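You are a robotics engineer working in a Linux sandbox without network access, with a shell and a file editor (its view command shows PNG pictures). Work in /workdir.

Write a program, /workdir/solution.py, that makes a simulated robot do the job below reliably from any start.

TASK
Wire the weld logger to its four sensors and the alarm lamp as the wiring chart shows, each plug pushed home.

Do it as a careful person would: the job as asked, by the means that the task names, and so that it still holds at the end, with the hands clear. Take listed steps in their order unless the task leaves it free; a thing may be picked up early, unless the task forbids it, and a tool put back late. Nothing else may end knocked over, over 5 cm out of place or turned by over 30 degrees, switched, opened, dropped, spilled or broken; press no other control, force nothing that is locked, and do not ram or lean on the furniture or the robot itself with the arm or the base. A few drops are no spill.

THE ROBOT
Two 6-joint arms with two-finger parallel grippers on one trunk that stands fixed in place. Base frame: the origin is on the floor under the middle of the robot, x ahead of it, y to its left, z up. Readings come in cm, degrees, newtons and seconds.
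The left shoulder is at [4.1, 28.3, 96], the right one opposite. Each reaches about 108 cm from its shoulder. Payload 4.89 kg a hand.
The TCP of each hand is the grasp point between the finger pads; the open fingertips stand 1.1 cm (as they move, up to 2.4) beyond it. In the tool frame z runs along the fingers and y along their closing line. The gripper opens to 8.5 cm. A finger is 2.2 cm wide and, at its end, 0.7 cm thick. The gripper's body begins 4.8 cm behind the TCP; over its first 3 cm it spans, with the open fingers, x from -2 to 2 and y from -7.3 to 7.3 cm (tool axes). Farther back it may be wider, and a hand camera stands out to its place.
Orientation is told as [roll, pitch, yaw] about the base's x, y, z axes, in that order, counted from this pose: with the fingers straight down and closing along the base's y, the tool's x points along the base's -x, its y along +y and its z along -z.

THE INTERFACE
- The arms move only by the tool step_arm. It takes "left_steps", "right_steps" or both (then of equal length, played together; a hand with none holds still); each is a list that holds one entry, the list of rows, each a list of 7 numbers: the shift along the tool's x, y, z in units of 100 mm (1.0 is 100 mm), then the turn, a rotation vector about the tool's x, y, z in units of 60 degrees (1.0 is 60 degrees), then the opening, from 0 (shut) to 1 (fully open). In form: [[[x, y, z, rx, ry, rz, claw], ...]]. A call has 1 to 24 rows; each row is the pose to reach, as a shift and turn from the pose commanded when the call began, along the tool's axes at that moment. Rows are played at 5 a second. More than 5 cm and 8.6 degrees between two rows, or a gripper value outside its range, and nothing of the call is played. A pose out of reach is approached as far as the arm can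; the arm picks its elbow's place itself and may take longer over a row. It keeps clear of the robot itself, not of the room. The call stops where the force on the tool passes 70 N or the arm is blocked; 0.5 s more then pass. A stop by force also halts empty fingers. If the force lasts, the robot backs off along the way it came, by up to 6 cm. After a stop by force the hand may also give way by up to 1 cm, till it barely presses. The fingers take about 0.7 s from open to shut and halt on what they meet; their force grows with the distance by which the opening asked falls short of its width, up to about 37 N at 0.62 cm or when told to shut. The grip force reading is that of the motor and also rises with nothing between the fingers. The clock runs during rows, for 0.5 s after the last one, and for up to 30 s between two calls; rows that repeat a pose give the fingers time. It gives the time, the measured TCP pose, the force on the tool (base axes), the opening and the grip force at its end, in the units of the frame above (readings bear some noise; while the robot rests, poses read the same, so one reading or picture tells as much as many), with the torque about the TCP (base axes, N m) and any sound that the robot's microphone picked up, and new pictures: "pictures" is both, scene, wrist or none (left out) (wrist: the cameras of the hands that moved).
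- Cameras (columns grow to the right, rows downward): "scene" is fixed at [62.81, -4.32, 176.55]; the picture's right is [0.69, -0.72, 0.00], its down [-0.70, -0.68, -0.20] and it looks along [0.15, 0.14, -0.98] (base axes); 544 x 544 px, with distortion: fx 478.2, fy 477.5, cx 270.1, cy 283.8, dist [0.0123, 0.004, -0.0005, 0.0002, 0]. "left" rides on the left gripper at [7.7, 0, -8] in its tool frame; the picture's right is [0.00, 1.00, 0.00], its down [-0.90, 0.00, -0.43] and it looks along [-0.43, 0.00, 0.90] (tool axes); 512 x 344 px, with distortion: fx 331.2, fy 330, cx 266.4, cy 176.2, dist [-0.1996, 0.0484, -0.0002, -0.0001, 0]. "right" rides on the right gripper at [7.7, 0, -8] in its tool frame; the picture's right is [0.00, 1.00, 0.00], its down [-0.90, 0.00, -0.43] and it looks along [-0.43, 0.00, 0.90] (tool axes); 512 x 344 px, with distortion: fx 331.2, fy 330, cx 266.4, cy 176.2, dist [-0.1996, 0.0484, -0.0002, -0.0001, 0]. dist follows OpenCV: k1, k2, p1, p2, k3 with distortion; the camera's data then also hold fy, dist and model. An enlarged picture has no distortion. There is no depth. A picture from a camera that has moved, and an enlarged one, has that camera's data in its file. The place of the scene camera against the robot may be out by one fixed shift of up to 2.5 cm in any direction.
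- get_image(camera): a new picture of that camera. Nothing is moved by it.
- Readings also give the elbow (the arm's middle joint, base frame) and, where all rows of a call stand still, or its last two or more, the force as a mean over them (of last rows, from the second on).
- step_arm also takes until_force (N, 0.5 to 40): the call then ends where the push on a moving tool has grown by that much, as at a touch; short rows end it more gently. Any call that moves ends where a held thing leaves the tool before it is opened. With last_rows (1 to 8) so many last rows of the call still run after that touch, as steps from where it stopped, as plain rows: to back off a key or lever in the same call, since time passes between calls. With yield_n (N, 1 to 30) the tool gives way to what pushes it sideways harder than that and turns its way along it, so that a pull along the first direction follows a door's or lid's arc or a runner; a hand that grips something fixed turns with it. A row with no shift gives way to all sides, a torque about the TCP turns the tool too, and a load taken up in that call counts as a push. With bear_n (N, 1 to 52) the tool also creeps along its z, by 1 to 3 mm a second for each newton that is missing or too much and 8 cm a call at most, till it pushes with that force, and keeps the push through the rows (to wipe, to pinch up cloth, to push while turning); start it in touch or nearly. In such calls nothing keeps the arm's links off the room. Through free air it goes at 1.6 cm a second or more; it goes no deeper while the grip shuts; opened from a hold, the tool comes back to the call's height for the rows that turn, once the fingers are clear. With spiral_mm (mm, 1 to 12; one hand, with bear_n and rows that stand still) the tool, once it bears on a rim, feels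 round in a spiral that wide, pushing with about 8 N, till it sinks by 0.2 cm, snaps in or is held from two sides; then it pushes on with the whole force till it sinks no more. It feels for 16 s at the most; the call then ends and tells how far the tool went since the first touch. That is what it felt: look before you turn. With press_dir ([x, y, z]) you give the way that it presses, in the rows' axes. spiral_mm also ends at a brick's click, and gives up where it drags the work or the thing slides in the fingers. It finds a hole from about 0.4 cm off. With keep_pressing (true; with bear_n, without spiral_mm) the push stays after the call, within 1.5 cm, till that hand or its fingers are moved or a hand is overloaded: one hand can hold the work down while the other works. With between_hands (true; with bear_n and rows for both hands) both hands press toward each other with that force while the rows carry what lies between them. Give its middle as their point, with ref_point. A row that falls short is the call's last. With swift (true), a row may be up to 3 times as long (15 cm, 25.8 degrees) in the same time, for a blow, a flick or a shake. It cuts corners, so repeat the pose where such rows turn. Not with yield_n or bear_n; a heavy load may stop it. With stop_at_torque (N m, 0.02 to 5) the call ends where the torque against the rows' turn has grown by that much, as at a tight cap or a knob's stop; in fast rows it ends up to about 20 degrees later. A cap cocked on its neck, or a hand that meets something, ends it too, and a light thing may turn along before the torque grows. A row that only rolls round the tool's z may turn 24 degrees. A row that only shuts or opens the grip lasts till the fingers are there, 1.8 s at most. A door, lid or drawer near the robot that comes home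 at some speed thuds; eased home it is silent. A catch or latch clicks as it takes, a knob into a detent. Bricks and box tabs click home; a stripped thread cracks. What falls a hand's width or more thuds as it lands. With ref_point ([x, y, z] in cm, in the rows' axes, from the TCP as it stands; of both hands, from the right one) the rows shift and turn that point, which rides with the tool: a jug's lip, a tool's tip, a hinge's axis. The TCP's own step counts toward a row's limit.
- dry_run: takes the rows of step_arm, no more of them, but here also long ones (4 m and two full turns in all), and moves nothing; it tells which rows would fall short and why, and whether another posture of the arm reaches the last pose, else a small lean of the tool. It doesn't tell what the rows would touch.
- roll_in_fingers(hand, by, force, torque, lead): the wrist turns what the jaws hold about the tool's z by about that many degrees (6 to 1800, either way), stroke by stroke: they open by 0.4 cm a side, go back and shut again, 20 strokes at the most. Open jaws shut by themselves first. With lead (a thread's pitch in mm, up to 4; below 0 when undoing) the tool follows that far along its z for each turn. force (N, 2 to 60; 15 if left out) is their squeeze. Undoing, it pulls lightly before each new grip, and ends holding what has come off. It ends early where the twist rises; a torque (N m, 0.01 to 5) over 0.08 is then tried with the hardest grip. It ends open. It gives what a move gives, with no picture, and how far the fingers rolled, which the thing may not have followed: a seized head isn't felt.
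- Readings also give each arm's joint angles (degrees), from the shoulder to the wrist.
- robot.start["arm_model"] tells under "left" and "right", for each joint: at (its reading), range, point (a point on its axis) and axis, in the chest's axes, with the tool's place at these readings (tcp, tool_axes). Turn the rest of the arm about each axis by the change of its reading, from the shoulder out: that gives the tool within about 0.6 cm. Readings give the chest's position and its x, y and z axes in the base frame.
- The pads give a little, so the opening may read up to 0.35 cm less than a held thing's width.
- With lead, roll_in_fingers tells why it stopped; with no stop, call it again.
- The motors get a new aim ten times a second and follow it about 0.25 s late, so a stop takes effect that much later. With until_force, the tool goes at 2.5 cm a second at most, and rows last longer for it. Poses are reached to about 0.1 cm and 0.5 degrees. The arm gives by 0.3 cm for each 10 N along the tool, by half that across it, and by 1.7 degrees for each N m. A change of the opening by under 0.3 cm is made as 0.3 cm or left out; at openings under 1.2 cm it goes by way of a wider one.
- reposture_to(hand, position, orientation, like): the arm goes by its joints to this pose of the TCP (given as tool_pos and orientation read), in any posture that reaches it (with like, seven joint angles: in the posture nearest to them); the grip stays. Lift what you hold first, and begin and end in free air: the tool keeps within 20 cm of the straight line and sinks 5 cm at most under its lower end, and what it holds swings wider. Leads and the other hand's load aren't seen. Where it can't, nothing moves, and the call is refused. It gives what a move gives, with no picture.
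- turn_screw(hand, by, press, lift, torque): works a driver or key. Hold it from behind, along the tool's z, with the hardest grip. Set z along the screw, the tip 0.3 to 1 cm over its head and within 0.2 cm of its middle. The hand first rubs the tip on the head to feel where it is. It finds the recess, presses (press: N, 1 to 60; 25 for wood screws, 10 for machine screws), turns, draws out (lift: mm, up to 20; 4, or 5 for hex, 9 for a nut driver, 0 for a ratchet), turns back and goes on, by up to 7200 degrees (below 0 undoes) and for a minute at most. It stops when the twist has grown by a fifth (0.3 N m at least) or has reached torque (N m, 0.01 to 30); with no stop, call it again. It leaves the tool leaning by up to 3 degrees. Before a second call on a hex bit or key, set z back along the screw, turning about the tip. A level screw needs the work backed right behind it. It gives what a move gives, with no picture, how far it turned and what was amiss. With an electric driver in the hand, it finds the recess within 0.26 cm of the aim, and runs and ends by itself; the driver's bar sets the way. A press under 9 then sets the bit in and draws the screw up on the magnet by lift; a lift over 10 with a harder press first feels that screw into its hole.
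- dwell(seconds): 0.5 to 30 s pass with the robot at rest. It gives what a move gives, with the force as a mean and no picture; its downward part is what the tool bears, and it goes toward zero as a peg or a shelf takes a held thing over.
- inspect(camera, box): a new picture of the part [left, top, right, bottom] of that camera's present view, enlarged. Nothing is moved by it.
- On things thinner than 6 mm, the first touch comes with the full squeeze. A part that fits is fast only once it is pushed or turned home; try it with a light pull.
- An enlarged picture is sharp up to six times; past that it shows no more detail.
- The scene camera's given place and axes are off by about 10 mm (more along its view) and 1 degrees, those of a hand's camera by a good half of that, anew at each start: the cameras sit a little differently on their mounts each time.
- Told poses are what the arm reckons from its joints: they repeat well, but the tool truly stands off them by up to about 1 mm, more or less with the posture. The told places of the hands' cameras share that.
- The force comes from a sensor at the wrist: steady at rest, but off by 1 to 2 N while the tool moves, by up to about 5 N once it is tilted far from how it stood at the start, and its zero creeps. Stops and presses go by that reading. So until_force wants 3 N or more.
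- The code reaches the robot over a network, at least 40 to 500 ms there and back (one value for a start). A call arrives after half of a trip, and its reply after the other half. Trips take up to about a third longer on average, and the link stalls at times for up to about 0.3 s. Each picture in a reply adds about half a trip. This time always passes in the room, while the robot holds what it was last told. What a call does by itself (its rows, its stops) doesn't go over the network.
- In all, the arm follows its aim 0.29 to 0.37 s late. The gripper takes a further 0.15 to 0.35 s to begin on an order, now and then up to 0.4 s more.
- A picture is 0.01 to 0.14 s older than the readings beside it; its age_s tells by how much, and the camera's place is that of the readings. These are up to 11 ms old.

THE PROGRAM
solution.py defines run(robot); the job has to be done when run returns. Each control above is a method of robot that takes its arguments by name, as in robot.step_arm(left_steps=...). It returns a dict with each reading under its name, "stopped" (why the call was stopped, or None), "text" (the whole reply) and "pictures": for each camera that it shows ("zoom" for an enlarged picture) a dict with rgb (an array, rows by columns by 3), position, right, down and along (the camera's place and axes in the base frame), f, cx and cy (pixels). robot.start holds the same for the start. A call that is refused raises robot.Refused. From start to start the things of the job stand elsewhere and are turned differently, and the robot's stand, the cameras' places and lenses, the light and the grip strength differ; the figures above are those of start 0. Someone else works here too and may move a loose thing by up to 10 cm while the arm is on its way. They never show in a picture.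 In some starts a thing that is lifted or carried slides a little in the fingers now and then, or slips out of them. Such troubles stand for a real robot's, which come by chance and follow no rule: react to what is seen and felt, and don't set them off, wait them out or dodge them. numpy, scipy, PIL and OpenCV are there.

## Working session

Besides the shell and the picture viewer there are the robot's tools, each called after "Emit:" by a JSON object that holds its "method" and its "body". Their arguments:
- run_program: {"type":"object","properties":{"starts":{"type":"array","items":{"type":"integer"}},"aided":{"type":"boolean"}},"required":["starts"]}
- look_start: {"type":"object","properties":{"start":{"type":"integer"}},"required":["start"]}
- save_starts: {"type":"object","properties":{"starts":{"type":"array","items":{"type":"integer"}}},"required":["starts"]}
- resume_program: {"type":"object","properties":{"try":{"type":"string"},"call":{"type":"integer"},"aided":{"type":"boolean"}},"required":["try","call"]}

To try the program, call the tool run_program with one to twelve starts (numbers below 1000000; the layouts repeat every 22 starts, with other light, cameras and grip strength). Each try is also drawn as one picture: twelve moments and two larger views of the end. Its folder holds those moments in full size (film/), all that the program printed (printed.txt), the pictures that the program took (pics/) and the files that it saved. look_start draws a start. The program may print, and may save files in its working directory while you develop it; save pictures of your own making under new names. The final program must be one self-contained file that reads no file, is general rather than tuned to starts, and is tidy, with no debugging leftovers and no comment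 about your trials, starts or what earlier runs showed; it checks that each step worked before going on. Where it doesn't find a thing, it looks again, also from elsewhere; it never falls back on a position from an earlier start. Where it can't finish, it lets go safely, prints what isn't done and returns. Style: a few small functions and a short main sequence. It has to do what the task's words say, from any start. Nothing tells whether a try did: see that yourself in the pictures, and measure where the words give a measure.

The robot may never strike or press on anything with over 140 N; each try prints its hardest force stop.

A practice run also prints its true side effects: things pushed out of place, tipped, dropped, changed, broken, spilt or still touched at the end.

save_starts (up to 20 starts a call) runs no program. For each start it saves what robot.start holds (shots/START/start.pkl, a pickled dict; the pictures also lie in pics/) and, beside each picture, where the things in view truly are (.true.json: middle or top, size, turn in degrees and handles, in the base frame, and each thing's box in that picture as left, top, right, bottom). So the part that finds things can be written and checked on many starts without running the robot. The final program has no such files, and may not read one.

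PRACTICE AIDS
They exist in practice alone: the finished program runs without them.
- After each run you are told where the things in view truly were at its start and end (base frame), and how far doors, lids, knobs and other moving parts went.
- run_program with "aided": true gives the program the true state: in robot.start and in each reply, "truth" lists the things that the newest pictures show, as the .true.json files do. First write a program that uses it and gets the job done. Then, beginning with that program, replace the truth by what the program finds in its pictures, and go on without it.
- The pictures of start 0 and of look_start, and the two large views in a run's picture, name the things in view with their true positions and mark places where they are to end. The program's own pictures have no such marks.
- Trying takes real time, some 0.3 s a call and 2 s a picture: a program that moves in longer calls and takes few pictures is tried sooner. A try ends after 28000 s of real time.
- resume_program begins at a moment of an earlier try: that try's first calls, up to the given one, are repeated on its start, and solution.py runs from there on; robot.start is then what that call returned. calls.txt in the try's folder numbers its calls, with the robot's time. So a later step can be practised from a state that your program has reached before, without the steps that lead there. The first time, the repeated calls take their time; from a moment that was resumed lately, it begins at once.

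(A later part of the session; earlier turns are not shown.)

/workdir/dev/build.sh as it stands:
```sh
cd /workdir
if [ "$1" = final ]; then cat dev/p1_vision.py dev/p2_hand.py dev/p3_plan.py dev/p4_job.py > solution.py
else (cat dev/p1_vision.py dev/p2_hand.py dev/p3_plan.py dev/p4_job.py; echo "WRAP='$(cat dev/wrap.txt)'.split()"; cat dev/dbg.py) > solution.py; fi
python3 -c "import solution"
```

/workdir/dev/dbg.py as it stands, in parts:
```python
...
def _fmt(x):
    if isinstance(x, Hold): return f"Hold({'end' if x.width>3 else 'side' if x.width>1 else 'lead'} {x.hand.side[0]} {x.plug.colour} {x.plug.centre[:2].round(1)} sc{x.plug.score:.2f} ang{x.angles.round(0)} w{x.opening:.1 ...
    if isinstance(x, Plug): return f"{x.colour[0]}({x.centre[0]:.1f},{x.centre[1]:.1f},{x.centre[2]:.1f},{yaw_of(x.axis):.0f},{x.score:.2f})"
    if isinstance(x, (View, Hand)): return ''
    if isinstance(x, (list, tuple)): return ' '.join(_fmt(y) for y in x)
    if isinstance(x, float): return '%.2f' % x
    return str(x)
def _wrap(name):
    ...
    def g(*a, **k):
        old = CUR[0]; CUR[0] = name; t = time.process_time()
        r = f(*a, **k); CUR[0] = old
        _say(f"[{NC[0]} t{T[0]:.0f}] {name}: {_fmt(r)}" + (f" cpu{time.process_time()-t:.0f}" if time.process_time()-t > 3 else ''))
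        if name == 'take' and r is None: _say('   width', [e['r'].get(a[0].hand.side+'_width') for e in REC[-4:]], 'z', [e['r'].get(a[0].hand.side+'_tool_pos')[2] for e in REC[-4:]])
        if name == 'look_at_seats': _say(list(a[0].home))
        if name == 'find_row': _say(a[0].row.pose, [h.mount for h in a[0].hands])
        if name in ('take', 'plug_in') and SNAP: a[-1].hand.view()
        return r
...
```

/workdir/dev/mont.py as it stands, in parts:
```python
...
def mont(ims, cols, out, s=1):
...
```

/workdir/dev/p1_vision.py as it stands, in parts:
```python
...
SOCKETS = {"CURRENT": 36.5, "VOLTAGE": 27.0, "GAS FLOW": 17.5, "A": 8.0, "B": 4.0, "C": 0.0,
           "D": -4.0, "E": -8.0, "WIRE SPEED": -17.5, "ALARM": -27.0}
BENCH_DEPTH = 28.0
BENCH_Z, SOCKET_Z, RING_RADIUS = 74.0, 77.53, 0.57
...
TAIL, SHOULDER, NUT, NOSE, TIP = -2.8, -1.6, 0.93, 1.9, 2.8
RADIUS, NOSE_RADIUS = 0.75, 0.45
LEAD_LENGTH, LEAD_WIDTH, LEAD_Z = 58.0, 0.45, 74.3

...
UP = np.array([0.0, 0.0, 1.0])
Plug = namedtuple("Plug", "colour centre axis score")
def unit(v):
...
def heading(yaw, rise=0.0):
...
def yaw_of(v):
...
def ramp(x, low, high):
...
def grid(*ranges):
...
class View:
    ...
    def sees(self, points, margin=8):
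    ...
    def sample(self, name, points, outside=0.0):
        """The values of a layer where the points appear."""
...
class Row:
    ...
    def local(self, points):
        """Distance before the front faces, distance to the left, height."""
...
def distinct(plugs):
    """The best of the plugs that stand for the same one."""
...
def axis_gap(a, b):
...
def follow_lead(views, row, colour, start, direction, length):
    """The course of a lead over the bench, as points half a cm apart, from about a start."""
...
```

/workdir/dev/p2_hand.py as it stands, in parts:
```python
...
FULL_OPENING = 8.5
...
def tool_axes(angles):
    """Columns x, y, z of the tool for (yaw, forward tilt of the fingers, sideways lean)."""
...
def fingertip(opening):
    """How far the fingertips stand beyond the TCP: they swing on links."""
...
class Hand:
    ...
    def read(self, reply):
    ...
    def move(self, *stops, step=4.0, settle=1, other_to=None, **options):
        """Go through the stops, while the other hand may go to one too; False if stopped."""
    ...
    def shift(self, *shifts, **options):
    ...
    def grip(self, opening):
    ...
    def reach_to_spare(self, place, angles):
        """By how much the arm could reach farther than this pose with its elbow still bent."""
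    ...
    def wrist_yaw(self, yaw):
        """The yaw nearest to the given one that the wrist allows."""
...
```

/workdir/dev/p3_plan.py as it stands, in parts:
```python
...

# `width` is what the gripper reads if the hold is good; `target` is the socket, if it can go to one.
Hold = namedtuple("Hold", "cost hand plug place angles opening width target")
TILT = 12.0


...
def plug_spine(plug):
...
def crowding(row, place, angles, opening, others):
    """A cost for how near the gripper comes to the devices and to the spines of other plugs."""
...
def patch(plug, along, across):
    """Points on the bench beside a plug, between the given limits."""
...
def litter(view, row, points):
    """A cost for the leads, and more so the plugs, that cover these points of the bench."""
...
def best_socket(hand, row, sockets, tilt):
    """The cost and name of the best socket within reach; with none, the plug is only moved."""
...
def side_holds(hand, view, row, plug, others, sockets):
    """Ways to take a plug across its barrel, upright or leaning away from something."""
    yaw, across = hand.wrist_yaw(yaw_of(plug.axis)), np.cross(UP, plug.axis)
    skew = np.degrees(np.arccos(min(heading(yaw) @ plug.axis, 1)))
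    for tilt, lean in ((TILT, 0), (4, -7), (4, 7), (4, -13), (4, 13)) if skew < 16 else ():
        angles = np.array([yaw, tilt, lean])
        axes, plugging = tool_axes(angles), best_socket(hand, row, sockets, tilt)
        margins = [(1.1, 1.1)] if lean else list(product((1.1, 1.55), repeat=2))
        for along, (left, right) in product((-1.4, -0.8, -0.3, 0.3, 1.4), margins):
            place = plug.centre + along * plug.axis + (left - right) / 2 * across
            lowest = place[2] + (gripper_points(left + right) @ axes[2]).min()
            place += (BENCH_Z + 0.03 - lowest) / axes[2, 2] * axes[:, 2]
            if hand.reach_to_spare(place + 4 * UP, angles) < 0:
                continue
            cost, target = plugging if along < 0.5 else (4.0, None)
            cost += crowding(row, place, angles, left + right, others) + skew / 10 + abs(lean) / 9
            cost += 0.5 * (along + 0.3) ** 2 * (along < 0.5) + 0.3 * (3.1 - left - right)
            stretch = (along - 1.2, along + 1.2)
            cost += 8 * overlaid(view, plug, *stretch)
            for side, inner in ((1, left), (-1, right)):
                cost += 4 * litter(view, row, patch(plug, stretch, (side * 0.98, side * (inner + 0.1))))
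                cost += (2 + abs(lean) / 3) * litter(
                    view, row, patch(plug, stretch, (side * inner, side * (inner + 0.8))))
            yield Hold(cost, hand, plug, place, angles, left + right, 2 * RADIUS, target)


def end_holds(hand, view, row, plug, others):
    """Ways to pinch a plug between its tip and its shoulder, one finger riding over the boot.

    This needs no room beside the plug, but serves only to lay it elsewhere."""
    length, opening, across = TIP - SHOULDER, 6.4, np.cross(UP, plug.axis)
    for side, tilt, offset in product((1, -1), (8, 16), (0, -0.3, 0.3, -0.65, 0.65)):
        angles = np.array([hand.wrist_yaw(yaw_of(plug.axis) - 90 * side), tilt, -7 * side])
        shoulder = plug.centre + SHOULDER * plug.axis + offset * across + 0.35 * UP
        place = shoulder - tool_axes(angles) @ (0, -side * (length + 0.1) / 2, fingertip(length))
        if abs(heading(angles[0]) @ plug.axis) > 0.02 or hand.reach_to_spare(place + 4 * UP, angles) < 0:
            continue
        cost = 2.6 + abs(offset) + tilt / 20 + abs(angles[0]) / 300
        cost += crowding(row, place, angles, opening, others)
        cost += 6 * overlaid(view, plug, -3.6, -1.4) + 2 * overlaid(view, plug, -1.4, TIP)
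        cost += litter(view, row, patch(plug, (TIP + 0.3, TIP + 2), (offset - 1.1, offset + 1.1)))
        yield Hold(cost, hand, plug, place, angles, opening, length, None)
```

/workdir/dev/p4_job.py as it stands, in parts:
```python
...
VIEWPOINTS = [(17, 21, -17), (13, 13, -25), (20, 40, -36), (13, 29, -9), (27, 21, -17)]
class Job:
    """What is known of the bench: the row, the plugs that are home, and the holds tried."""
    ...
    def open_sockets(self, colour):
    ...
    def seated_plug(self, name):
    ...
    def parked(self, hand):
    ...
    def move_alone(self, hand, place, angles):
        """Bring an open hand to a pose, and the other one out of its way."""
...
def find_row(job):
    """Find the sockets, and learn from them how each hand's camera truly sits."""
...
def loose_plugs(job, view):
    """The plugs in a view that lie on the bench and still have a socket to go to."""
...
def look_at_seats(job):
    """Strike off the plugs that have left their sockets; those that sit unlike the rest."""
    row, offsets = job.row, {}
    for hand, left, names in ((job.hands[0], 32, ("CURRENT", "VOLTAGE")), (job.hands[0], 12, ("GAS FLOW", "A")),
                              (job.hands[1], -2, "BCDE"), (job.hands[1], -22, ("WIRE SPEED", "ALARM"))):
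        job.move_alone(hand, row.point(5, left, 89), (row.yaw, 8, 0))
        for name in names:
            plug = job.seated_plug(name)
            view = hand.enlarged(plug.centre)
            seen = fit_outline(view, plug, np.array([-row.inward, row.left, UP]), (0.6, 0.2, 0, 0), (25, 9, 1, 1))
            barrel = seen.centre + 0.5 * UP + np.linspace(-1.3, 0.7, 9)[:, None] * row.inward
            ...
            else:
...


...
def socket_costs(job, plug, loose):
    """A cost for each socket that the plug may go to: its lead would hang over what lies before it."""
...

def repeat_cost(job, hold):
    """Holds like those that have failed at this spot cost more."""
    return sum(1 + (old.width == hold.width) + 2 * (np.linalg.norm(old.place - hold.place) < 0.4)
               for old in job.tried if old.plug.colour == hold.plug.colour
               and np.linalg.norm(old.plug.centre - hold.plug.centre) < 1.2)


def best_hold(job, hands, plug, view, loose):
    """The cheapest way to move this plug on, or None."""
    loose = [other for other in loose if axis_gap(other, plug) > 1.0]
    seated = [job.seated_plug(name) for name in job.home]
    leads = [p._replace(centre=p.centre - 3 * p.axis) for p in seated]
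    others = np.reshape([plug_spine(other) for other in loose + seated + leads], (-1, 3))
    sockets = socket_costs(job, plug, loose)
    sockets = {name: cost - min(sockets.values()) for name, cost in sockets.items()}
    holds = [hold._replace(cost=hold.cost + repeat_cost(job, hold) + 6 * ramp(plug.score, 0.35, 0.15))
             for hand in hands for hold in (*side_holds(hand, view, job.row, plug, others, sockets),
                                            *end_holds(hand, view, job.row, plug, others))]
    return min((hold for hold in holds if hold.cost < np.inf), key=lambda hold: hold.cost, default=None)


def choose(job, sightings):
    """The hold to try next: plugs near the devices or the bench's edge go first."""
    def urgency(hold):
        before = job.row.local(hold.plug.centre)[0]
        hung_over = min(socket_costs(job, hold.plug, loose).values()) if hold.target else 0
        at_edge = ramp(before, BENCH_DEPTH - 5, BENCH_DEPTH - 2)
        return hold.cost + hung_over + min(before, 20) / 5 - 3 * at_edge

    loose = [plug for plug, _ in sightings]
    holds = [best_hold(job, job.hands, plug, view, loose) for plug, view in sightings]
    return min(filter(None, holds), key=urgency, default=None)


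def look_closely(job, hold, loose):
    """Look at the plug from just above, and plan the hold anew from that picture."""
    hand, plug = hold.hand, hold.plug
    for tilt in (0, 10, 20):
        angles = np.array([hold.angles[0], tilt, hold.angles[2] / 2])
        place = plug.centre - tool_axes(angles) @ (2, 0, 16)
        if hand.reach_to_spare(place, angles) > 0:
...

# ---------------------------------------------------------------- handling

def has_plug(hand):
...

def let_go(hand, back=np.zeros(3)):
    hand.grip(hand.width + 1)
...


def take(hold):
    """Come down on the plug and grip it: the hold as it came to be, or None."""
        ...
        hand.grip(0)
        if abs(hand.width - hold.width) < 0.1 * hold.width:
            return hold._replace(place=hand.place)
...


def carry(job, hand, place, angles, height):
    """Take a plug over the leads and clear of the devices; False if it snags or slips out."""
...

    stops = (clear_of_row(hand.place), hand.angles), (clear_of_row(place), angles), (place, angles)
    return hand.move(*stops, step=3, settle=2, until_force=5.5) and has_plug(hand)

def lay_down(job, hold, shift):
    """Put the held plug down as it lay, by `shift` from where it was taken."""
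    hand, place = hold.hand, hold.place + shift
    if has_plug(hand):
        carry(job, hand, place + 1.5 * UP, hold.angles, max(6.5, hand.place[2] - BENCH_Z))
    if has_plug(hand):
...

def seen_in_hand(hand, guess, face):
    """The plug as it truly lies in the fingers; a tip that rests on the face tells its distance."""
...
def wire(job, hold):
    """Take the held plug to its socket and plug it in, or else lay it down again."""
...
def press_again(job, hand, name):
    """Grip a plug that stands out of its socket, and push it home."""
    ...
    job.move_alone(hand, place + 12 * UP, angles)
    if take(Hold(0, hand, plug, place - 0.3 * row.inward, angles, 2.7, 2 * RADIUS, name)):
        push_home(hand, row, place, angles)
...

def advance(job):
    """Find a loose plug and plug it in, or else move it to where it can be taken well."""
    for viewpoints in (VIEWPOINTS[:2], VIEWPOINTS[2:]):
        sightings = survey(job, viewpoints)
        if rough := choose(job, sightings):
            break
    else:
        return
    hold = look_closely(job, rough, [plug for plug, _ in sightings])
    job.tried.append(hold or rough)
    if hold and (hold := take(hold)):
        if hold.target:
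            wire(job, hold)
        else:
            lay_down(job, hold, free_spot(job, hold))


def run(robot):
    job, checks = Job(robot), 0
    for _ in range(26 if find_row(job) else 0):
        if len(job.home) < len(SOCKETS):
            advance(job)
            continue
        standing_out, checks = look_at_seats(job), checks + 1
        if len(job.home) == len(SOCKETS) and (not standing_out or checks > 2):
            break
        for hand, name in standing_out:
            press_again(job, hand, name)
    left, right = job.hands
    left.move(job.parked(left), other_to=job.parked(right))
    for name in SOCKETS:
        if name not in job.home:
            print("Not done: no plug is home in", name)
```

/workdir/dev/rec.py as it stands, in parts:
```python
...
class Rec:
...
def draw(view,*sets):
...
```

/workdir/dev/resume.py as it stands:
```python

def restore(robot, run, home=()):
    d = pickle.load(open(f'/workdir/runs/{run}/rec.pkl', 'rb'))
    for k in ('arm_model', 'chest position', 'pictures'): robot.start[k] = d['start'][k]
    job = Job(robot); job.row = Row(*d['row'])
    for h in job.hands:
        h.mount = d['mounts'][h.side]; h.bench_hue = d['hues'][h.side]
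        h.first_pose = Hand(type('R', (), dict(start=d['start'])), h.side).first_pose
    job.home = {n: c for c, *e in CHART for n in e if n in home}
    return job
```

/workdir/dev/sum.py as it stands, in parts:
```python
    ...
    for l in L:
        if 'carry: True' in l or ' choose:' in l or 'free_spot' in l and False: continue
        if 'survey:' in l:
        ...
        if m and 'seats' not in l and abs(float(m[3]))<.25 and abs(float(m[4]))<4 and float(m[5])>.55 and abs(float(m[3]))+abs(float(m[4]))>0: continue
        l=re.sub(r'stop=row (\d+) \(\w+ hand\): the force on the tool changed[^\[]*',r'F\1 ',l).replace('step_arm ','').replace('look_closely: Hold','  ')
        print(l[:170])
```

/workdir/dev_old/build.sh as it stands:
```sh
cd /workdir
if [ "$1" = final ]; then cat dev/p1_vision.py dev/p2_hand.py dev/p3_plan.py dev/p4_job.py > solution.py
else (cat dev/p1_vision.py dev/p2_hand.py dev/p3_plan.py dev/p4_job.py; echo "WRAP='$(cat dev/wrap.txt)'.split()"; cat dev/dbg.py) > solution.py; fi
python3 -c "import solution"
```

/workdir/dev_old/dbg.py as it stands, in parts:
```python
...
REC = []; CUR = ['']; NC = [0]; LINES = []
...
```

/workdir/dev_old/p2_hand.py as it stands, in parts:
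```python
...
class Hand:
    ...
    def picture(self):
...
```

View /workdir/v/a.png

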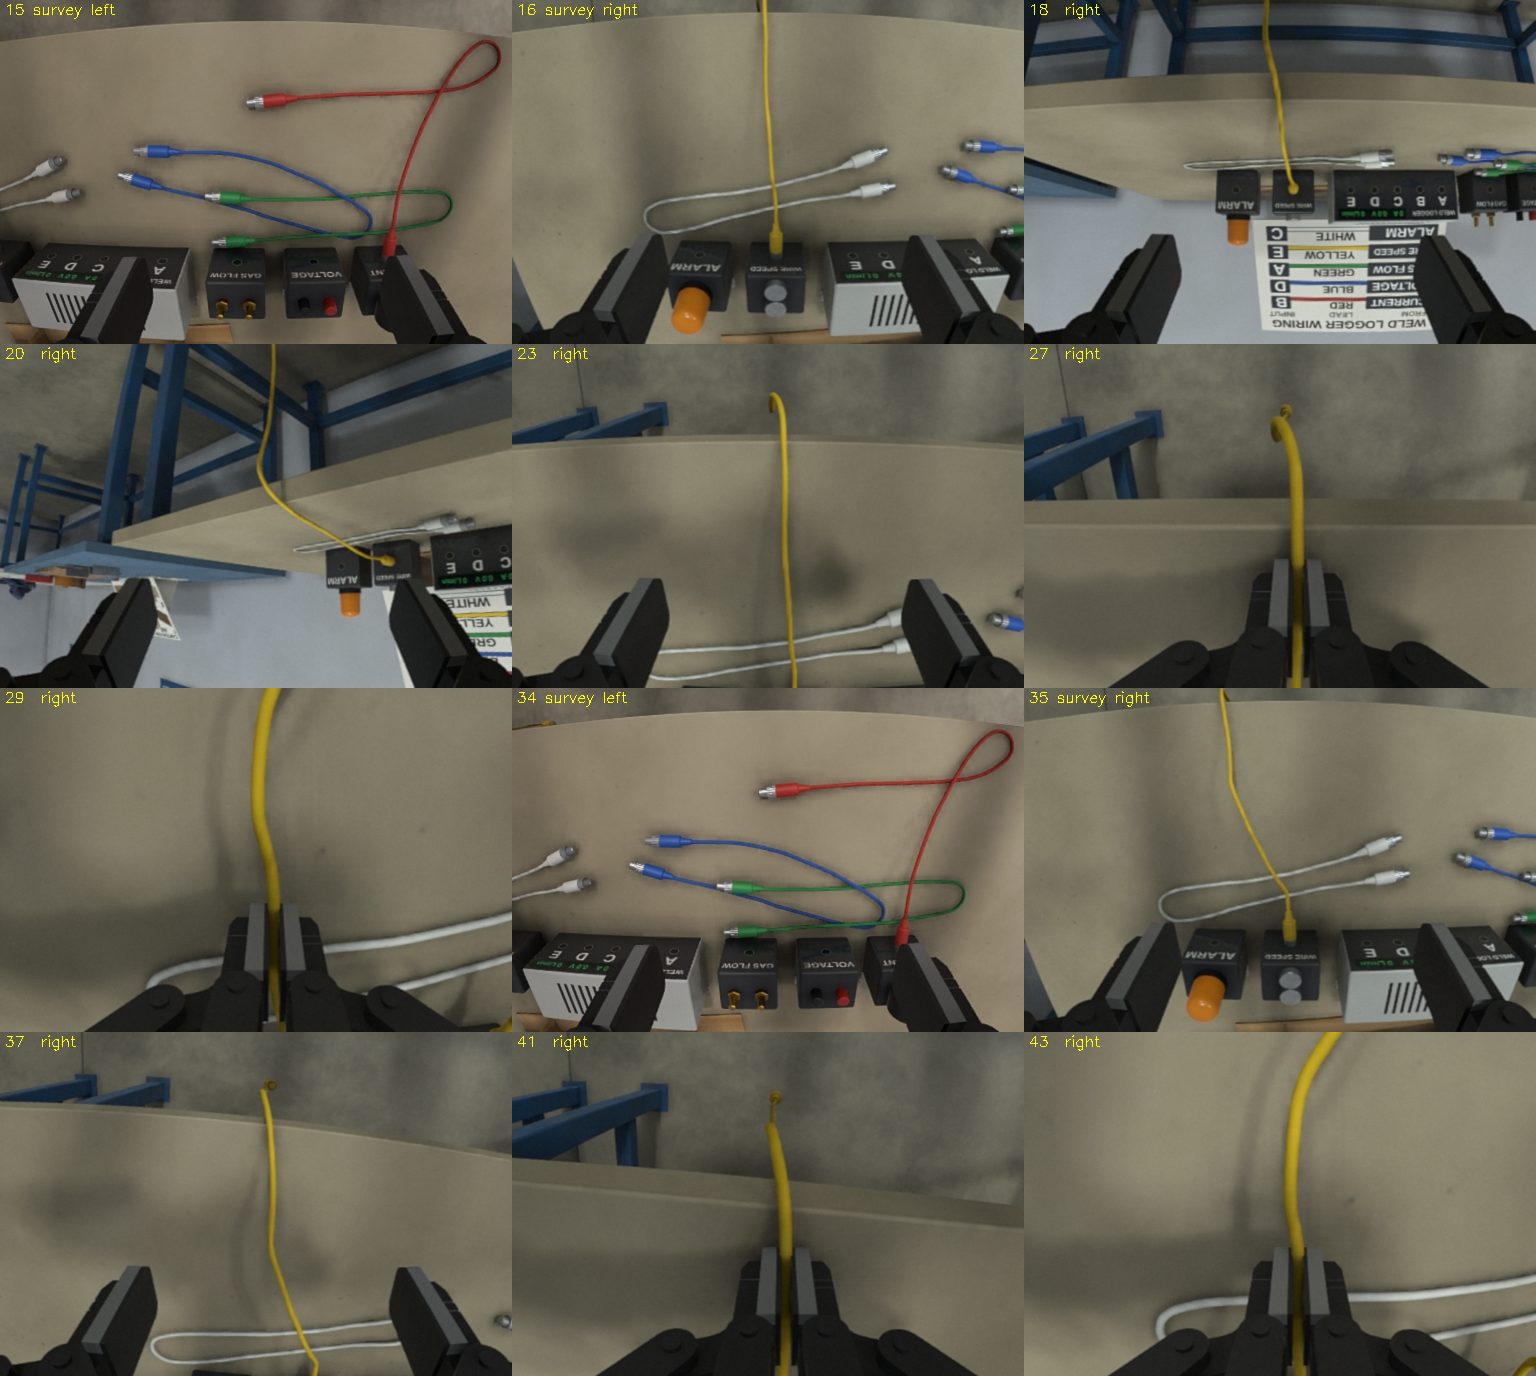

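```bash
cd /workdir; python3 - <<'E'
def sub(p,*pairs):
    s=open(p).read()
    for a,b in pairs:
        assert s.count(a)==1,(p,a,s.count(a))
        s=s.replace(a,b)
    open(p,'w').write(s)
sub('dev/p1_vision.py',('LEAD_LENGTH, LEAD_WIDTH, LEAD_Z = 58.0, 0.45, 74.3','LEAD_LENGTH, LEAD_Z = 57.0, 74.3'))
sub('dev/p3_plan.py',
('''# `width` is what the gripper reads if the hold is good; `target` is the socket, if it can go to one.
Hold = namedtuple("Hold", "cost hand plug place angles opening width target")
TILT = 12.0
''','''# `widths` are the limits of what the gripper reads if the hold is good; `target` is the socket, if the
# plug can go to one; `lead` is the course from the plug to the fingers, if they hold its lead.
Hold = namedtuple("Hold", "cost hand plug place angles opening widths target lead", defaults=[None, None])
ON_BARREL, ON_ENDS, ON_LEAD = (1.35, 1.65), (3.95, 4.85), (0.15, 0.95)
TILT = 12.0
'''),
('left + right, 2 * RADIUS, target)','left + right, ON_BARREL, target)'),
('''opening, length, None)
''','''opening, ON_ENDS)


def lead_holds(hand, views, row, plug, course, others, first=2):
    """Ways to take a plug by its lead, whose course begins at its tail, to draw it elsewhere."""
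    opening = 2.0
    for k, side in product(range(first, min(len(course) - 2, 80), 2), (1, -1)):
        piece = plug._replace(centre=course[k], axis=unit(course[k - 2] - course[k + 2]))
        angles = np.array([hand.wrist_yaw(yaw_of(side * piece.axis)), 0, 0])
        place = np.r_[course[k, :2], BENCH_Z - 0.05 + fingertip(opening)]
        if abs(heading(angles[0]) @ piece.axis) < 0.98 or hand.reach_to_spare(place + 4 * UP, angles) < 0:
            continue
        view = min(views, key=lambda view: np.linalg.norm(view.origin - place))
        cost = 3.4 + k / 12 + abs(angles[0]) / 300 + crowding(row, place, angles, opening, others)
        cost += 4 * (1 - view.sample(plug.colour, course[k - 2:k + 3]).mean())
        cost += 4 * sum(litter(view, row, patch(piece, (-1.2, 1.2), (0.55 * s, 1.8 * s))) for s in (1, -1))
        yield Hold(cost, hand, plug, place, angles, opening, ON_LEAD, None, course[:k + 1])
'''))
s=open('dev/p4_job.py').read()
a=s.index('def repeat_cost'); b=s.index('# ---------------------------------------------------------------- handling')
s=s[:a]+'''def repeat_cost(job, hold):
    """Holds like those that have failed at this spot cost more."""
    return sum(1 + (old.widths == hold.widths) + 2 * (np.linalg.norm(old.place - hold.place) < 0.4)
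               for old in job.tried if old.plug.colour == hold.plug.colour
               and np.linalg.norm(old.plug.centre - hold.plug.centre) < 1.2)


def cheapest(job, holds):
    holds = [hold._replace(cost=hold.cost + repeat_cost(job, hold)) for hold in holds if hold.cost < np.inf]
    return min(holds, key=lambda hold: hold.cost, default=None)


def obstacles(job, loose):
    """The spines of the loose plugs, of those that are home, and of their leads' first stretch."""
    seated = [job.seated_plug(name) for name in job.home]
    leads = [plug._replace(centre=plug.centre - 3 * plug.axis) for plug in seated]
    return np.reshape([plug_spine(plug) for plug in loose + seated + leads], (-1, 3))


def plug_holds(job, hands, plug, view, loose):
    """All ways to take the plug itself."""
    loose = [other for other in loose if axis_gap(other, plug) > 1.0]
    others, sockets = obstacles(job, loose), socket_costs(job, plug, loose)
    sockets = {name: cost - min(sockets.values()) for name, cost in sockets.items()}
    doubt = 6 * ramp(plug.score, 0.35, 0.15)
    return [hold._replace(cost=hold.cost + doubt) for hand in hands
            for hold in (*side_holds(hand, view, job.row, plug, others, sockets),
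                         *end_holds(hand, view, job.row, plug, others))]


def holds_along(job, plug, course, loose):
    others = obstacles(job, loose)
    return [hold for hand in job.hands for hold in lead_holds(hand, job.views, job.row, plug, course, others)]


def best_hold(job, plug, view, loose):
    """The cheapest way to move this plug on, or None."""
    holds = plug_holds(job, job.hands, plug, view, loose)
    if not (best := cheapest(job, holds)) or best.cost > 3.4:
        course = follow_lead(job.views, job.row, plug.colour, plug.centre + TAIL * plug.axis, -plug.axis, 42)
        best = cheapest(job, holds + holds_along(job, plug, course, loose))
    return best


def lead_cover(job, colour, before):
    """The points of a line along the bench that this lead covers."""
    points = job.row.point(before, np.arange(-60, 70, 0.2)[:, None], LEAD_Z)
    return points[np.max([view.sample("soft " + colour, points) for view in job.views], 0) > 0.6]


def lost_end(job, name):
    """Follow the lead from a socket to where it ends or hangs over the edge: the course from there back."""
    row, colour = job.row, job.home[name]
    course = follow_lead(job.views, row, colour, row.point(7, SOCKETS[name], LEAD_Z), -row.inward, 56)
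    if row.local(course[-1])[0] > BENCH_DEPTH - 1.5:
        for point in lead_cover(job, colour, BENCH_DEPTH - 1):
            if np.linalg.norm(course - point, axis=1).min() > 1.2:
                back = follow_lead(job.views, row, colour, point, row.inward, 40)
                return (back if len(back) > 8 else course)[::-1]
    return course[::-1]


def hold_on_lost(job, name, loose):
    """The cheapest way to get at the unseen plug whose lead comes from this socket, or None."""
    row, course = job.row, lost_end(job, name)
    if len(course) < 12:
        return None
    plug = Plug(job.home[name], course[0] + 0.45 * UP, unit(course[0] - course[4]), 0)
    if row.local(course[0])[0] < BENCH_DEPTH - 1.5:
        return cheapest(job, holds_along(job, plug, course[6:], loose + [plug]))
    hand = min(job.hands, key=lambda hand: abs(course[0, 1] - 25 * hand.sign))
    depth = max(LEAD_LENGTH - len(course) / 2 - 13, 5)
    place = row.point(BENCH_DEPTH + 1.5, row.local(course[0] + 2 * plug.axis)[1], BENCH_Z - depth)
    return cheapest(job, (Hold(4 + abs(out), hand, plug, place - out * row.inward, np.array([row.yaw, 50, 0]),
                               FULL_OPENING, ON_LEAD) for out in (0, 1.8, -1.8)))


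def risk(job, plug):
    """How much can go wrong while a plug waits: it may get shut in, or its lead go over the edge."""
    before = job.row.local(plug.centre)[0]
    total = 5 * ramp(before, 8, 4) + ramp(before, 20, 0) * 4 + 3 * ramp(before, 21, 26)
    if len(job.open_sockets(plug.colour)) == 2:
        total += 1.7 * sum(len(lead_cover(job, plug.colour, BENCH_DEPTH - gap)) > 0 for gap in (0.8, 2.3, 4, 6))
    return total


def choose(job, sightings):
    """The hold to try next: cheap ones, and those on plugs at risk, go first."""
    def urgency(hold):
        hung_over = min(socket_costs(job, hold.plug, loose).values()) if hold.target else 0
        return hold.cost + hung_over - risk(job, hold.plug)

    loose = [plug for plug, _ in sightings]
    holds = [best_hold(job, plug, view, loose) for plug, view in sightings]
    holds += [hold_on_lost(job, name, loose) for name, colour in job.home.items()
              if job.open_sockets(colour) and all(plug.colour != colour for plug in loose)]
    return min(filter(None, holds), key=urgency, default=None)


def view_from_above(job, hold, point):
    for tilt in (0, 10, 20):
        angles = np.array([hold.angles[0], tilt, hold.angles[2] / 2])
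        place = point - tool_axes(angles) @ (2, 0, 16)
        if hold.hand.reach_to_spare(place, angles) > 0:
            break
    job.move_alone(hold.hand, place, angles)
    return hold.hand.view()


def look_at_plug(job, hold, loose):
    """Look at the plug from just above, and plan the hold anew from that picture."""
    plug, view = hold.plug, view_from_above(job, hold, hold.plug.centre)
    seen = loose_plugs(job, view)
    near = [p for p in seen if p.colour == plug.colour and np.linalg.norm(p.centre - plug.centre) < 3]
    if not near:
        return None
    plug = min(near, key=lambda p: np.linalg.norm(p.centre - plug.centre) - 2 * p.score)
    others = [p for p in seen if p.score > 0.5 and view.sees(p.centre, 20)]
    others += [p for p in loose if all(axis_gap(p, q) > 1.0 for q in others + [hold.plug])]
    return cheapest(job, plug_holds(job, [hold.hand], plug, view, others))


def look_at_lead(job, hold, loose):
    """Look at the lead from just above, and plan the hold anew from that picture."""
    view, k = view_from_above(job, hold, hold.lead[-1]), max(len(hold.lead) - 8, 0)
    way = unit(hold.lead[k + 2] - hold.lead[k])
    course = np.vstack([hold.lead[:k], follow_lead([view], job.row, hold.plug.colour, hold.lead[k], way, 9)])
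    return cheapest(job, lead_holds(hold.hand, [view], job.row, hold.plug, course, obstacles(job, loose), k + 2))


def drawn_along(hold, shifts):
    """How far the plug goes for each shift of the hand: a long lead only pulls."""
    if hold.lead is None:
        return shifts
    length, gaps = len(hold.lead) / 2 - TAIL, (hold.place + shifts - hold.plug.centre) * (1, 1, 0)
    pulled = unit(gaps) * (np.linalg.norm(gaps, axis=1, keepdims=True) - length).clip(0)
    return shifts + (pulled - shifts) * ramp(length, 5, 10)


def free_spot(job, hold):
    """The hand's shift that brings the plug to a near spot with room all round."""
    row, plug = job.row, hold.plug
    spots = grid(np.arange(7.5, BENCH_DEPTH - 2, 0.7), np.arange(-24, 24.1, 0.7) + row.local(hold.place)[1])
    shifts = row.point(spots[:, :1], spots[:, 1:], hold.place[2]) - hold.place
    moves = drawn_along(hold, shifts)
    before, left, _ = row.local(plug.centre + moves)
    cost = 0.12 * np.linalg.norm(shifts, axis=1) + (abs(before - 15) - 5).clip(0) ** 2 / 6
    for weight, along, across in ((8, (-2.8, 3), (-1, 1)), (10, (-1.8, 1.2), (-2.2, 2.2)), (3, (-4, 4), (-3, 3))):
        points = patch(plug, along, across) + moves[:, None]
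        clutter = np.max([view.sample("clutter", points) for view in job.views], 0)
        cost += weight * np.where(row.local(points)[0] > 0.4, clutter, 0.3).mean(1)
    for name, colour in job.home.items():
        cost += 3 * ramp(before, 13, 8) * ramp(abs(left - SOCKETS[name]), 7, 3)
        if colour == plug.colour:
            slack = LEAD_LENGTH - 5 - (0 if hold.lead is None else len(hold.lead) / 2)
            cost += 2 * (np.linalg.norm(spots - (4.7, SOCKETS[name]), axis=1) - slack).clip(0)
    sockets = dict.fromkeys(job.open_sockets(plug.colour), 0)
    takers = [hand for hand in job.hands if best_socket(hand, row, sockets, TILT)[1]]
    for k in cost.argsort():
        above, angles = plug.centre + moves[k] + 6 * UP, (yaw_of(plug.axis), TILT, 0)
        if (hold.hand.reach_to_spare(hold.place + shifts[k] + 4 * UP, hold.angles) > 0
                and any(hand.reach_to_spare(above, angles) > 1.5 for hand in takers)):
            return shifts[k]
    return np.zeros(3)


'''+s[b:]
open('dev/p4_job.py','w').write(s)
sub('dev/p4_job.py',
('''def let_go(''','''def has_anything(hand):
    return hand.width > ON_LEAD[0]


def let_go('''),
('if abs(hand.width - hold.width) < 0.1 * hold.width:','if hold.widths[0] < hand.width < hold.widths[1]:'),
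('until_force=5.5) and has_plug(hand)','until_force=5.5) and has_anything(hand)'),
('''    if has_plug(hand):
        carry(''','''    if has_anything(hand):
        carry('''),
('''    if has_plug(hand):
        hand.shift((place''','''    if has_anything(hand):
        hand.shift((place'''),
('2.7, 2 * RADIUS, name)','2.7, ON_BARREL, name)'),
('''def seen_in_hand(''','''def fish(job, hold):
    """Take a lead that hangs over the edge low down, and lay its plug on the bench."""
    hand, row = hold.hand, job.row
    outside = hold.place - 9 * row.inward
    above = np.r_[outside[:2], BENCH_Z + 20]
    job.move_alone(hand, above, hold.angles)
    if hand.move((outside, hold.angles), (hold.place, hold.angles), step=1, until_force=6):
        hand.grip(0)
    caught = has_anything(hand) and hand.width < 2
    hand.move((outside, hold.angles), (above, hold.angles), step=2, until_force=7 if caught else 20)
    if caught:
        axis = row.left * hand.sign
        plug = hold.plug._replace(centre=hold.plug.centre + 12 * row.inward, axis=axis)
        hold = hold._replace(plug=plug, place=plug.centre - 7 * axis + 4 * UP, angles=(yaw_of(-axis), TILT, 0))
        lay_down(job, hold, free_spot(job, hold))


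def seen_in_hand('''),
('''    hold = look_closely(job, rough, [plug for plug, _ in sightings])
''','''    if rough.place[2] < BENCH_Z:
        job.tried.append(rough)
        return fish(job, rough)
    look = look_at_plug if rough.lead is None else look_at_lead
    hold = look(job, rough, [plug for plug, _ in sightings])
'''))
sub('dev/dbg.py',("'end' if x.width>3 else 'side' if x.width>1 else 'lead'","'end' if x.widths[0]>3 else 'side' if x.widths[0]>1 else 'fish' if x.lead is None else 'lead%d' % (len(x.lead)/2)"),
("[e['r'].get(a[0].hand.side+'_tool_pos')[2] for e in REC[-4:]]","[e['r'].get(a[0].hand.side+'_tool_pos',[0,0,0])[2] for e in REC[-4:]]"))
open('dev/wrap.txt','w').write('find_row survey choose look_at_plug look_at_lead fish take carry free_spot lay_down is_fast plug_in look_at_seats press_again')
sub('dev/sum.py',(".replace('look_closely: Hold','  ')",".replace('look_at_plug: Hold','  ').replace('look_at_lead: Hold','  ')"),
("if 'carry: True' in l or ' choose:' in l or","if 'carry: True' in l or (' choose:' in l and 'fish' not in l and 'None c' not in l) or"))
E
cat > dev/t_choose.py <<'E'
from rec import *
import time
def survey(r,job,ns):
    job.views=[r.view(n) for n in ns]; shown={}
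    for v in job.views:
        for p in S.loose_plugs(job,v):
            p=p._replace(score=p.score-abs((p.centre-v.origin)@job.row.left)/300); shown[p.score]=p,v
    out=[]
    for c,_,_ in S.CHART:
        out+=S.distinct(p for p,_ in shown.values() if p.colour==c)[:len(job.open_sockets(c))]
    return [shown[p.score] for p in out]
if __name__=='__main__':
  ims=[]
  allh=set(S.SOCKETS)
  for run,ns,home in (('014_start33',(25,26),()),('014_start33',(151,152),allh-{'B','D','CURRENT','VOLTAGE'}),('014_start40',(25,26),()),('014_start40',(124,125),('C','A','CURRENT','VOLTAGE','WIRE SPEED')),('014_start40',(178,179),allh-{'ALARM','GAS FLOW'}),('015_start4',(15,16),('CURRENT','WIRE SPEED'))):
    r=Rec(run); ns=[n for n in range(ns[0]-3,ns[1]+1) if r.by[n]['r'].get('pictures') and r.by[n]['fn']=='survey'][-2:]
    job=r.job(home); s=survey(r,job,ns); loose=[p for p,_ in s]; print(run,ns); t=time.time()
    holds=[S.best_hold(job,p,v,loose) for p,v in s]+[S.hold_on_lost(job,n,loose) for n,c in job.home.items() if len(job.open_sockets(c))==1 and (len(home)>4 or c=='yellow') and c in('white','green','yellow')]
    for h in filter(None,holds):
        if h.cost>2.5 or S.risk(job,h.plug)>4: print('  ',S._fmt(h),'risk %.1f'%S.risk(job,h.plug), S.free_spot(job,h) if not h.target else '')
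    print('  =>',S._fmt(S.choose(job,s)),round(time.time()-t,1))
    ims+=[draw(v,*[np.vstack([h.lead,h.lead[-1]+np.linspace(0,1,8)[:,None]*S.free_spot(job,h)]) for h in holds if h and h.lead is not None]) for v in job.views if 'start40' in run and home]
  mont(ims,2,'/workdir/v/a.png')
E
sh dev/build.sh; cd dev; python3 t_choose.py
```

```text
014_start33 [25, 26]
   Hold(side l red [70.1  6.8] sc0.68 ang[-72.  12.   0.] w3.1 s-0.7 z76.51 -> CURRENT c0.0) risk 6.8 
   Hold(lead2 l red [65.8  5.5] sc0.41 ang[-76.   0.   0.] w2.0 s-4.8 z76.32 -> None c4.0) risk 9.3 [8.   3.29 0.  ]
   Hold(side l blue [67.4 -3.5] sc0.71 ang[-65.  12.   0.] w3.1 s-0.1 z76.51 -> VOLTAGE c2.3) risk 8.3 
   Hold(side l blue [70.8 -1.2] sc0.68 ang[-51.  12.   0.] w2.7 s-1.8 z76.55 -> VOLTAGE c2.8) risk 6.8 
   Hold(side r white [ 84.9 -22.1] sc0.67 ang[79. 12.  0.] w2.7 s-1.8 z76.55 -> ALARM c2.9) risk 5.3 
  => Hold(side l red [70.1  6.8] sc0.68 ang[-72.  12.   0.] w3.1 s-0.7 z76.51 -> CURRENT c0.0) 3.9
014_start33 [151, 152]
   Hold(end l red [65.8  5.5] sc0.55 ang[-151.   16.   -7.] w6.4 s0.9 z76.88 -> None c5.2) risk 5.9 [5.91 3.99 0.  ]
   Hold(end l red [64.1  5.1] sc0.47 ang[16.  8.  7.] w6.4 s0.9 z76.94 -> None c4.5) risk 6.4 [8.1  5.39 0.  ]
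   Hold(end l blue [69.7 -0.2] sc0.73 ang[60.  8.  7.] w6.4 s0.9 z76.94 -> None c3.2) risk 6.9 [ 4.63 -5.11  0.  ]
   Hold(side r blue [67.5 -3.3] sc0.73 ang[-52.  12.   0.] w2.7 s-0.1 z76.55 -> D c3.0) risk 8.3 
  => Hold(side r blue [67.5 -3.3] sc0.73 ang[-52.  12.   0.] w2.7 s-0.1 z76.55 -> D c3.0) 2.5
014_start40 [25, 26]
   Hold(side l green [81.3  5.8] sc0.54 ang[-93.   4.  13.] w2.2 s-0.4 z76.81 -> GAS FLOW c2.9) risk 7.4 
   Hold(end r white [ 80.5 -19.6] sc0.80 ang[-8.  8. -7.] w6.4 s0.9 z76.94 -> None c3.0) risk 6.3 [-4.13 -0.2   0.  ]
   Hold(end r white [ 84.5 -20.1] sc0.80 ang[-10.  16.  -7.] w6.4 s0.9 z76.88 -> None c4.1) risk 8.7 [-8.58 -0.19  0.  ]
   Hold(side r yellow [ 62.7 -13.3] sc0.59 ang[84. 12.  0.] w3.1 s-0.7 z76.51 -> E c0.0) risk 6.4 
   Hold(side r yellow [ 66.7 -13.7] sc0.58 ang[83. 12.  0.] w3.1 s-0.7 z76.51 -> E c0.0) risk 5.3 
  => Hold(end r white [ 84.5 -20.1] sc0.80 ang[-10.  16.  -7.] w6.4 s0.9 z76.88 -> None c4.1) 4.5
014_start40 [124, 125]
   Hold(lead9 l green [84.3  3. ] sc0.41 ang[-62.   0.   0.] w2.0 s-11.8 z76.32 -> None c5.1) risk 8.7 [-12.33   6.81   0.  ]
   Hold(lead18 r white [84.7 -8.8] sc0.71 ang[17.  0.  0.] w2.0 s-18.1 z76.32 -> None c7.2) risk 8.8 [-13.57  -2.99   0.  ]
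   Hold(lead9 l green [84.9  3.1] sc0.00 ang[-62.   0.   0.] w2.0 s-12.0 z76.32 -> None c5.1) risk 8.8 [-12.35   8.21   0.  ]
   Hold(lead18 r white [85.2 -9.4] sc0.00 ang[11.  0.  0.] w2.0 s-18.9 z76.32 -> None c7.1) risk 8.9 [-12.92  -2.29   0.  ]
   Hold(lead1 l yellow [ 64.5 -10.9] sc0.00 ang[76.  0.  0.] w2.0 s-4.0 z76.32 -> None c4.0) risk 0.2 [3.62 4.   0.  ]
  => Hold(lead9 l green [84.3  3. ] sc0.41 ang[-62.   0.   0.] w2.0 s-11.8 z76.32 -> None c5.1) 5.3
014_start40 [178, 179]
   Hold(lead24 l white [84.5 -9.2] sc0.31 ang[-2.  0.  0.] w2.0 s-19.4 z76.32 -> None c7.8) risk 8.7 [-5.09 -4.39  0.  ]
   Hold(lead8 l green [84.8  2.8] sc0.00 ang[-58.   0.   0.] w2.0 s-11.0 z76.32 -> None c4.9) risk 8.8 [-12.61   5.41   0.  ]
   Hold(lead22 l white [ 84.7 -11.2] sc0.00 ang[-1.  0.  0.] w2.0 s-20.2 z76.32 -> None c7.5) risk 8.8 [-5.1  -2.99  0.  ]
  => Hold(lead8 l green [84.8  2.8] sc0.00 ang[-58.   0.   0.] w2.0 s-11.0 z76.32 -> None c4.9) 2.9
015_start4 [15, 16]
   Hold(end l green [89.7  2.2] sc0.61 ang[ 2. 16.  7.] w6.4 s0.9 z76.88 -> None c3.7) risk 8.8 [-13.78   6.13   0.  ]
   Hold(end l green [83.3  1.8] sc0.60 ang[-4.  8.  7.] w6.4 s0.9 z76.94 -> None c4.0) risk 2.9 [-9.29 -0.88  0.  ]
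   Hold(side l blue [77.3 -6.4] sc0.70 ang[-92.  12.   0.] w3.1 s-1.8 z76.51 -> VOLTAGE c2.5) risk 1.3 
   Hold(end l blue [81.1 -9. ] sc0.68 ang[-18.   8.   7.] w6.4 s0.9 z76.94 -> None c3.2) risk 2.0 [-5.53 -2.99  0.  ]
   Hold(fish r yellow [ 63.4 -33.3] sc0.00 ang[-0. 50.  0.] w8.5 s2.1 z51.00 -> None c4.0) risk 3.0 [ 7.29 -3.72  0.  ]
  => Hold(end l green [89.7  2.2] sc0.61 ang[ 2. 16.  7.] w6.4 s0.9 z76.88 -> None c3.7) 3.7
```

View /workdir/v/a.png

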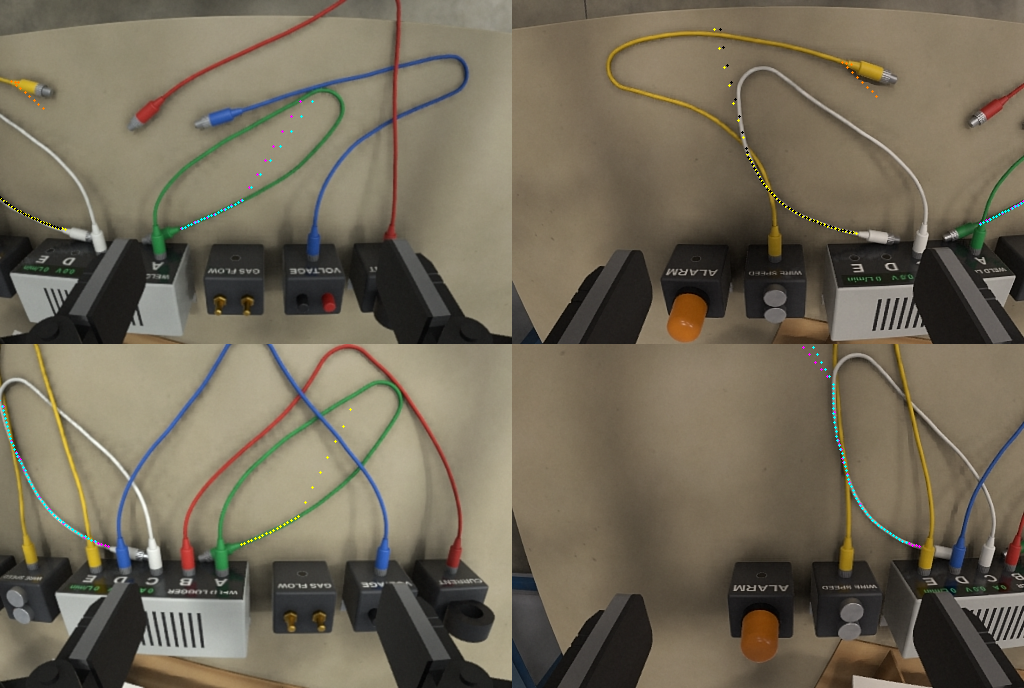

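```bash
cd /workdir; python3 - <<'E'
s=open('dev/p4_job.py').read()
a=s.index('def advance(job)')
s=s[:a]+'''def advance(job):
    """Find a loose plug and plug it in, or else move it to where it can be taken well."""
    for viewpoints in (VIEWPOINTS[:2], VIEWPOINTS[2:]):
        sightings = survey(job, viewpoints)
        if rough := choose(job, sightings):
            break
    else:
        return False
    if rough.place[2] < BENCH_Z:
        job.tried.append(rough)
        fish(job, rough)
        return True
    look = look_at_plug if rough.lead is None else look_at_lead
    hold = look(job, rough, [plug for plug, _ in sightings])
    job.tried.append(hold or rough)
    if hold and (hold := take(hold)):
        if hold.target:
            wire(job, hold)
        else:
            lay_down(job, hold, free_spot(job, hold))
    return True


def wire_all(job):
    """Plug in what is loose and press home what stands out; the sockets where a plug still does."""
    standing_out = []
    for _ in range(4):
        for hand, name in standing_out:
            press_again(job, hand, name)
        while len(job.home) < len(SOCKETS) and len(job.tried) < 45 and advance(job):
            pass
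        standing_out = look_at_seats(job)
        if len(job.home) == len(SOCKETS) and not standing_out:
            break
    return [name for _, name in standing_out]


def run(robot):
    job = Job(robot)
    doubtful = wire_all(job) if find_row(job) else []
    left, right = job.hands
    left.move(job.parked(left), other_to=job.parked(right))
    for name in SOCKETS:
        if name not in job.home or name in doubtful:
            print("Not done: no plug is seen to be home in", name)
'''
s=s.replace('''        job.move_alone(hand, row.point(5, left, 89), (row.yaw, 8, 0))
        for name in names:
''','''        job.move_alone(hand, row.point(5, left, 89), (row.yaw, 8, 0))
        for name in filter(job.home.get, names):
''')
open('dev/p4_job.py','w').write(s)
E
cat > dev/res.sh <<'E'
# usage: res.sh RUN "home names comma separated" "python statements"
cd /workdir; sh dev/build.sh; cat dev/resume.py >> solution.py
cat >> solution.py <<F
def _run(robot):
    job = restore(robot, '$1', '$2'.split(','))
    $3
F
python3 -c "import solution"
E
sh dev/res.sh 014_start40 "CURRENT,VOLTAGE,A,B,C,D,E,WIRE SPEED" "SNAP=True; wire_all(job)"
```

```text
(no output)
```

Emit:
{"method": "resume_program", "body": {"try": "014_start40", "call": 179}}

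```text
start 40: the program ran to its end; ended at 878 s after 215 calls; force stops 0; side effects: none; picture: runs/016_start40/film.png
truly, at the start (base frame, cm): red lead middle [67.7, 14.9, 74.3]; red plug middle [68.6, -1.9, 74.7], turned 162.0 degrees; red plug middle [72.4, -0.6, 74.7], turned -167.0 degrees; blue lead middle [71.1, 23.1, 74.3]; blue plug middle [69.4, 6.6, 74.7], turned 16.0 degrees; blue plug middle [73.3, 6.7, 74.7], turned 43.0 degrees; green lead middle [80.5, 22.4, 74.3]; green plug middle [77.5, 6.1, 74.7], turned 36.0 degrees; green plug middle [81.4, 5.8, 74.7], turned 12.0 degrees; yellow lead middle [63.0, -29.9, 74.3]; yellow plug middle [62.9, -13.3, 74.7], turned 3.0 degrees; yellow plug middle [66.9, -13.8, 74.7], turned 58.0 degrees; white lead middle [80.7, -36.2, 74.3]; white plug middle [80.8, -19.6, 74.7], turned 28.0 degrees; white plug middle [84.7, -20.1, 74.7], turned 9.0 degrees
truly, at the end (base frame, cm): red lead middle [70.3, 17.0, 75.4]; red plug middle [84.2, -0.5, 77.5], turned -105.0 degrees; red plug middle [84.2, 32.0, 77.6], turned -103.0 degrees; blue lead middle [69.8, 7.2, 75.7]; blue plug middle [84.2, -8.5, 77.6], turned 96.0 degrees; blue plug middle [84.2, 22.5, 77.6], turned -99.0 degrees; green lead middle [72.9, 15.4, 75.5]; green plug middle [84.2, 3.5, 77.5], turned -112.0 degrees; green plug middle [84.2, 13.0, 77.6], turned -90.0 degrees; yellow lead middle [68.5, -18.4, 75.2]; yellow plug middle [84.2, -12.5, 77.6], turned -86.0 degrees; yellow plug middle [84.2, -22.0, 77.5], turned 41.0 degrees; white lead middle [69.8, -19.0, 75.6]; white plug middle [84.2, -4.5, 77.6], turned 81.0 degrees; white plug middle [84.2, -31.5, 77.7], turned -119.0 degrees; wiring chart middle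 [112.6, -3.1, 91.4], turned -108.0 degrees
home 10 calls 215
```

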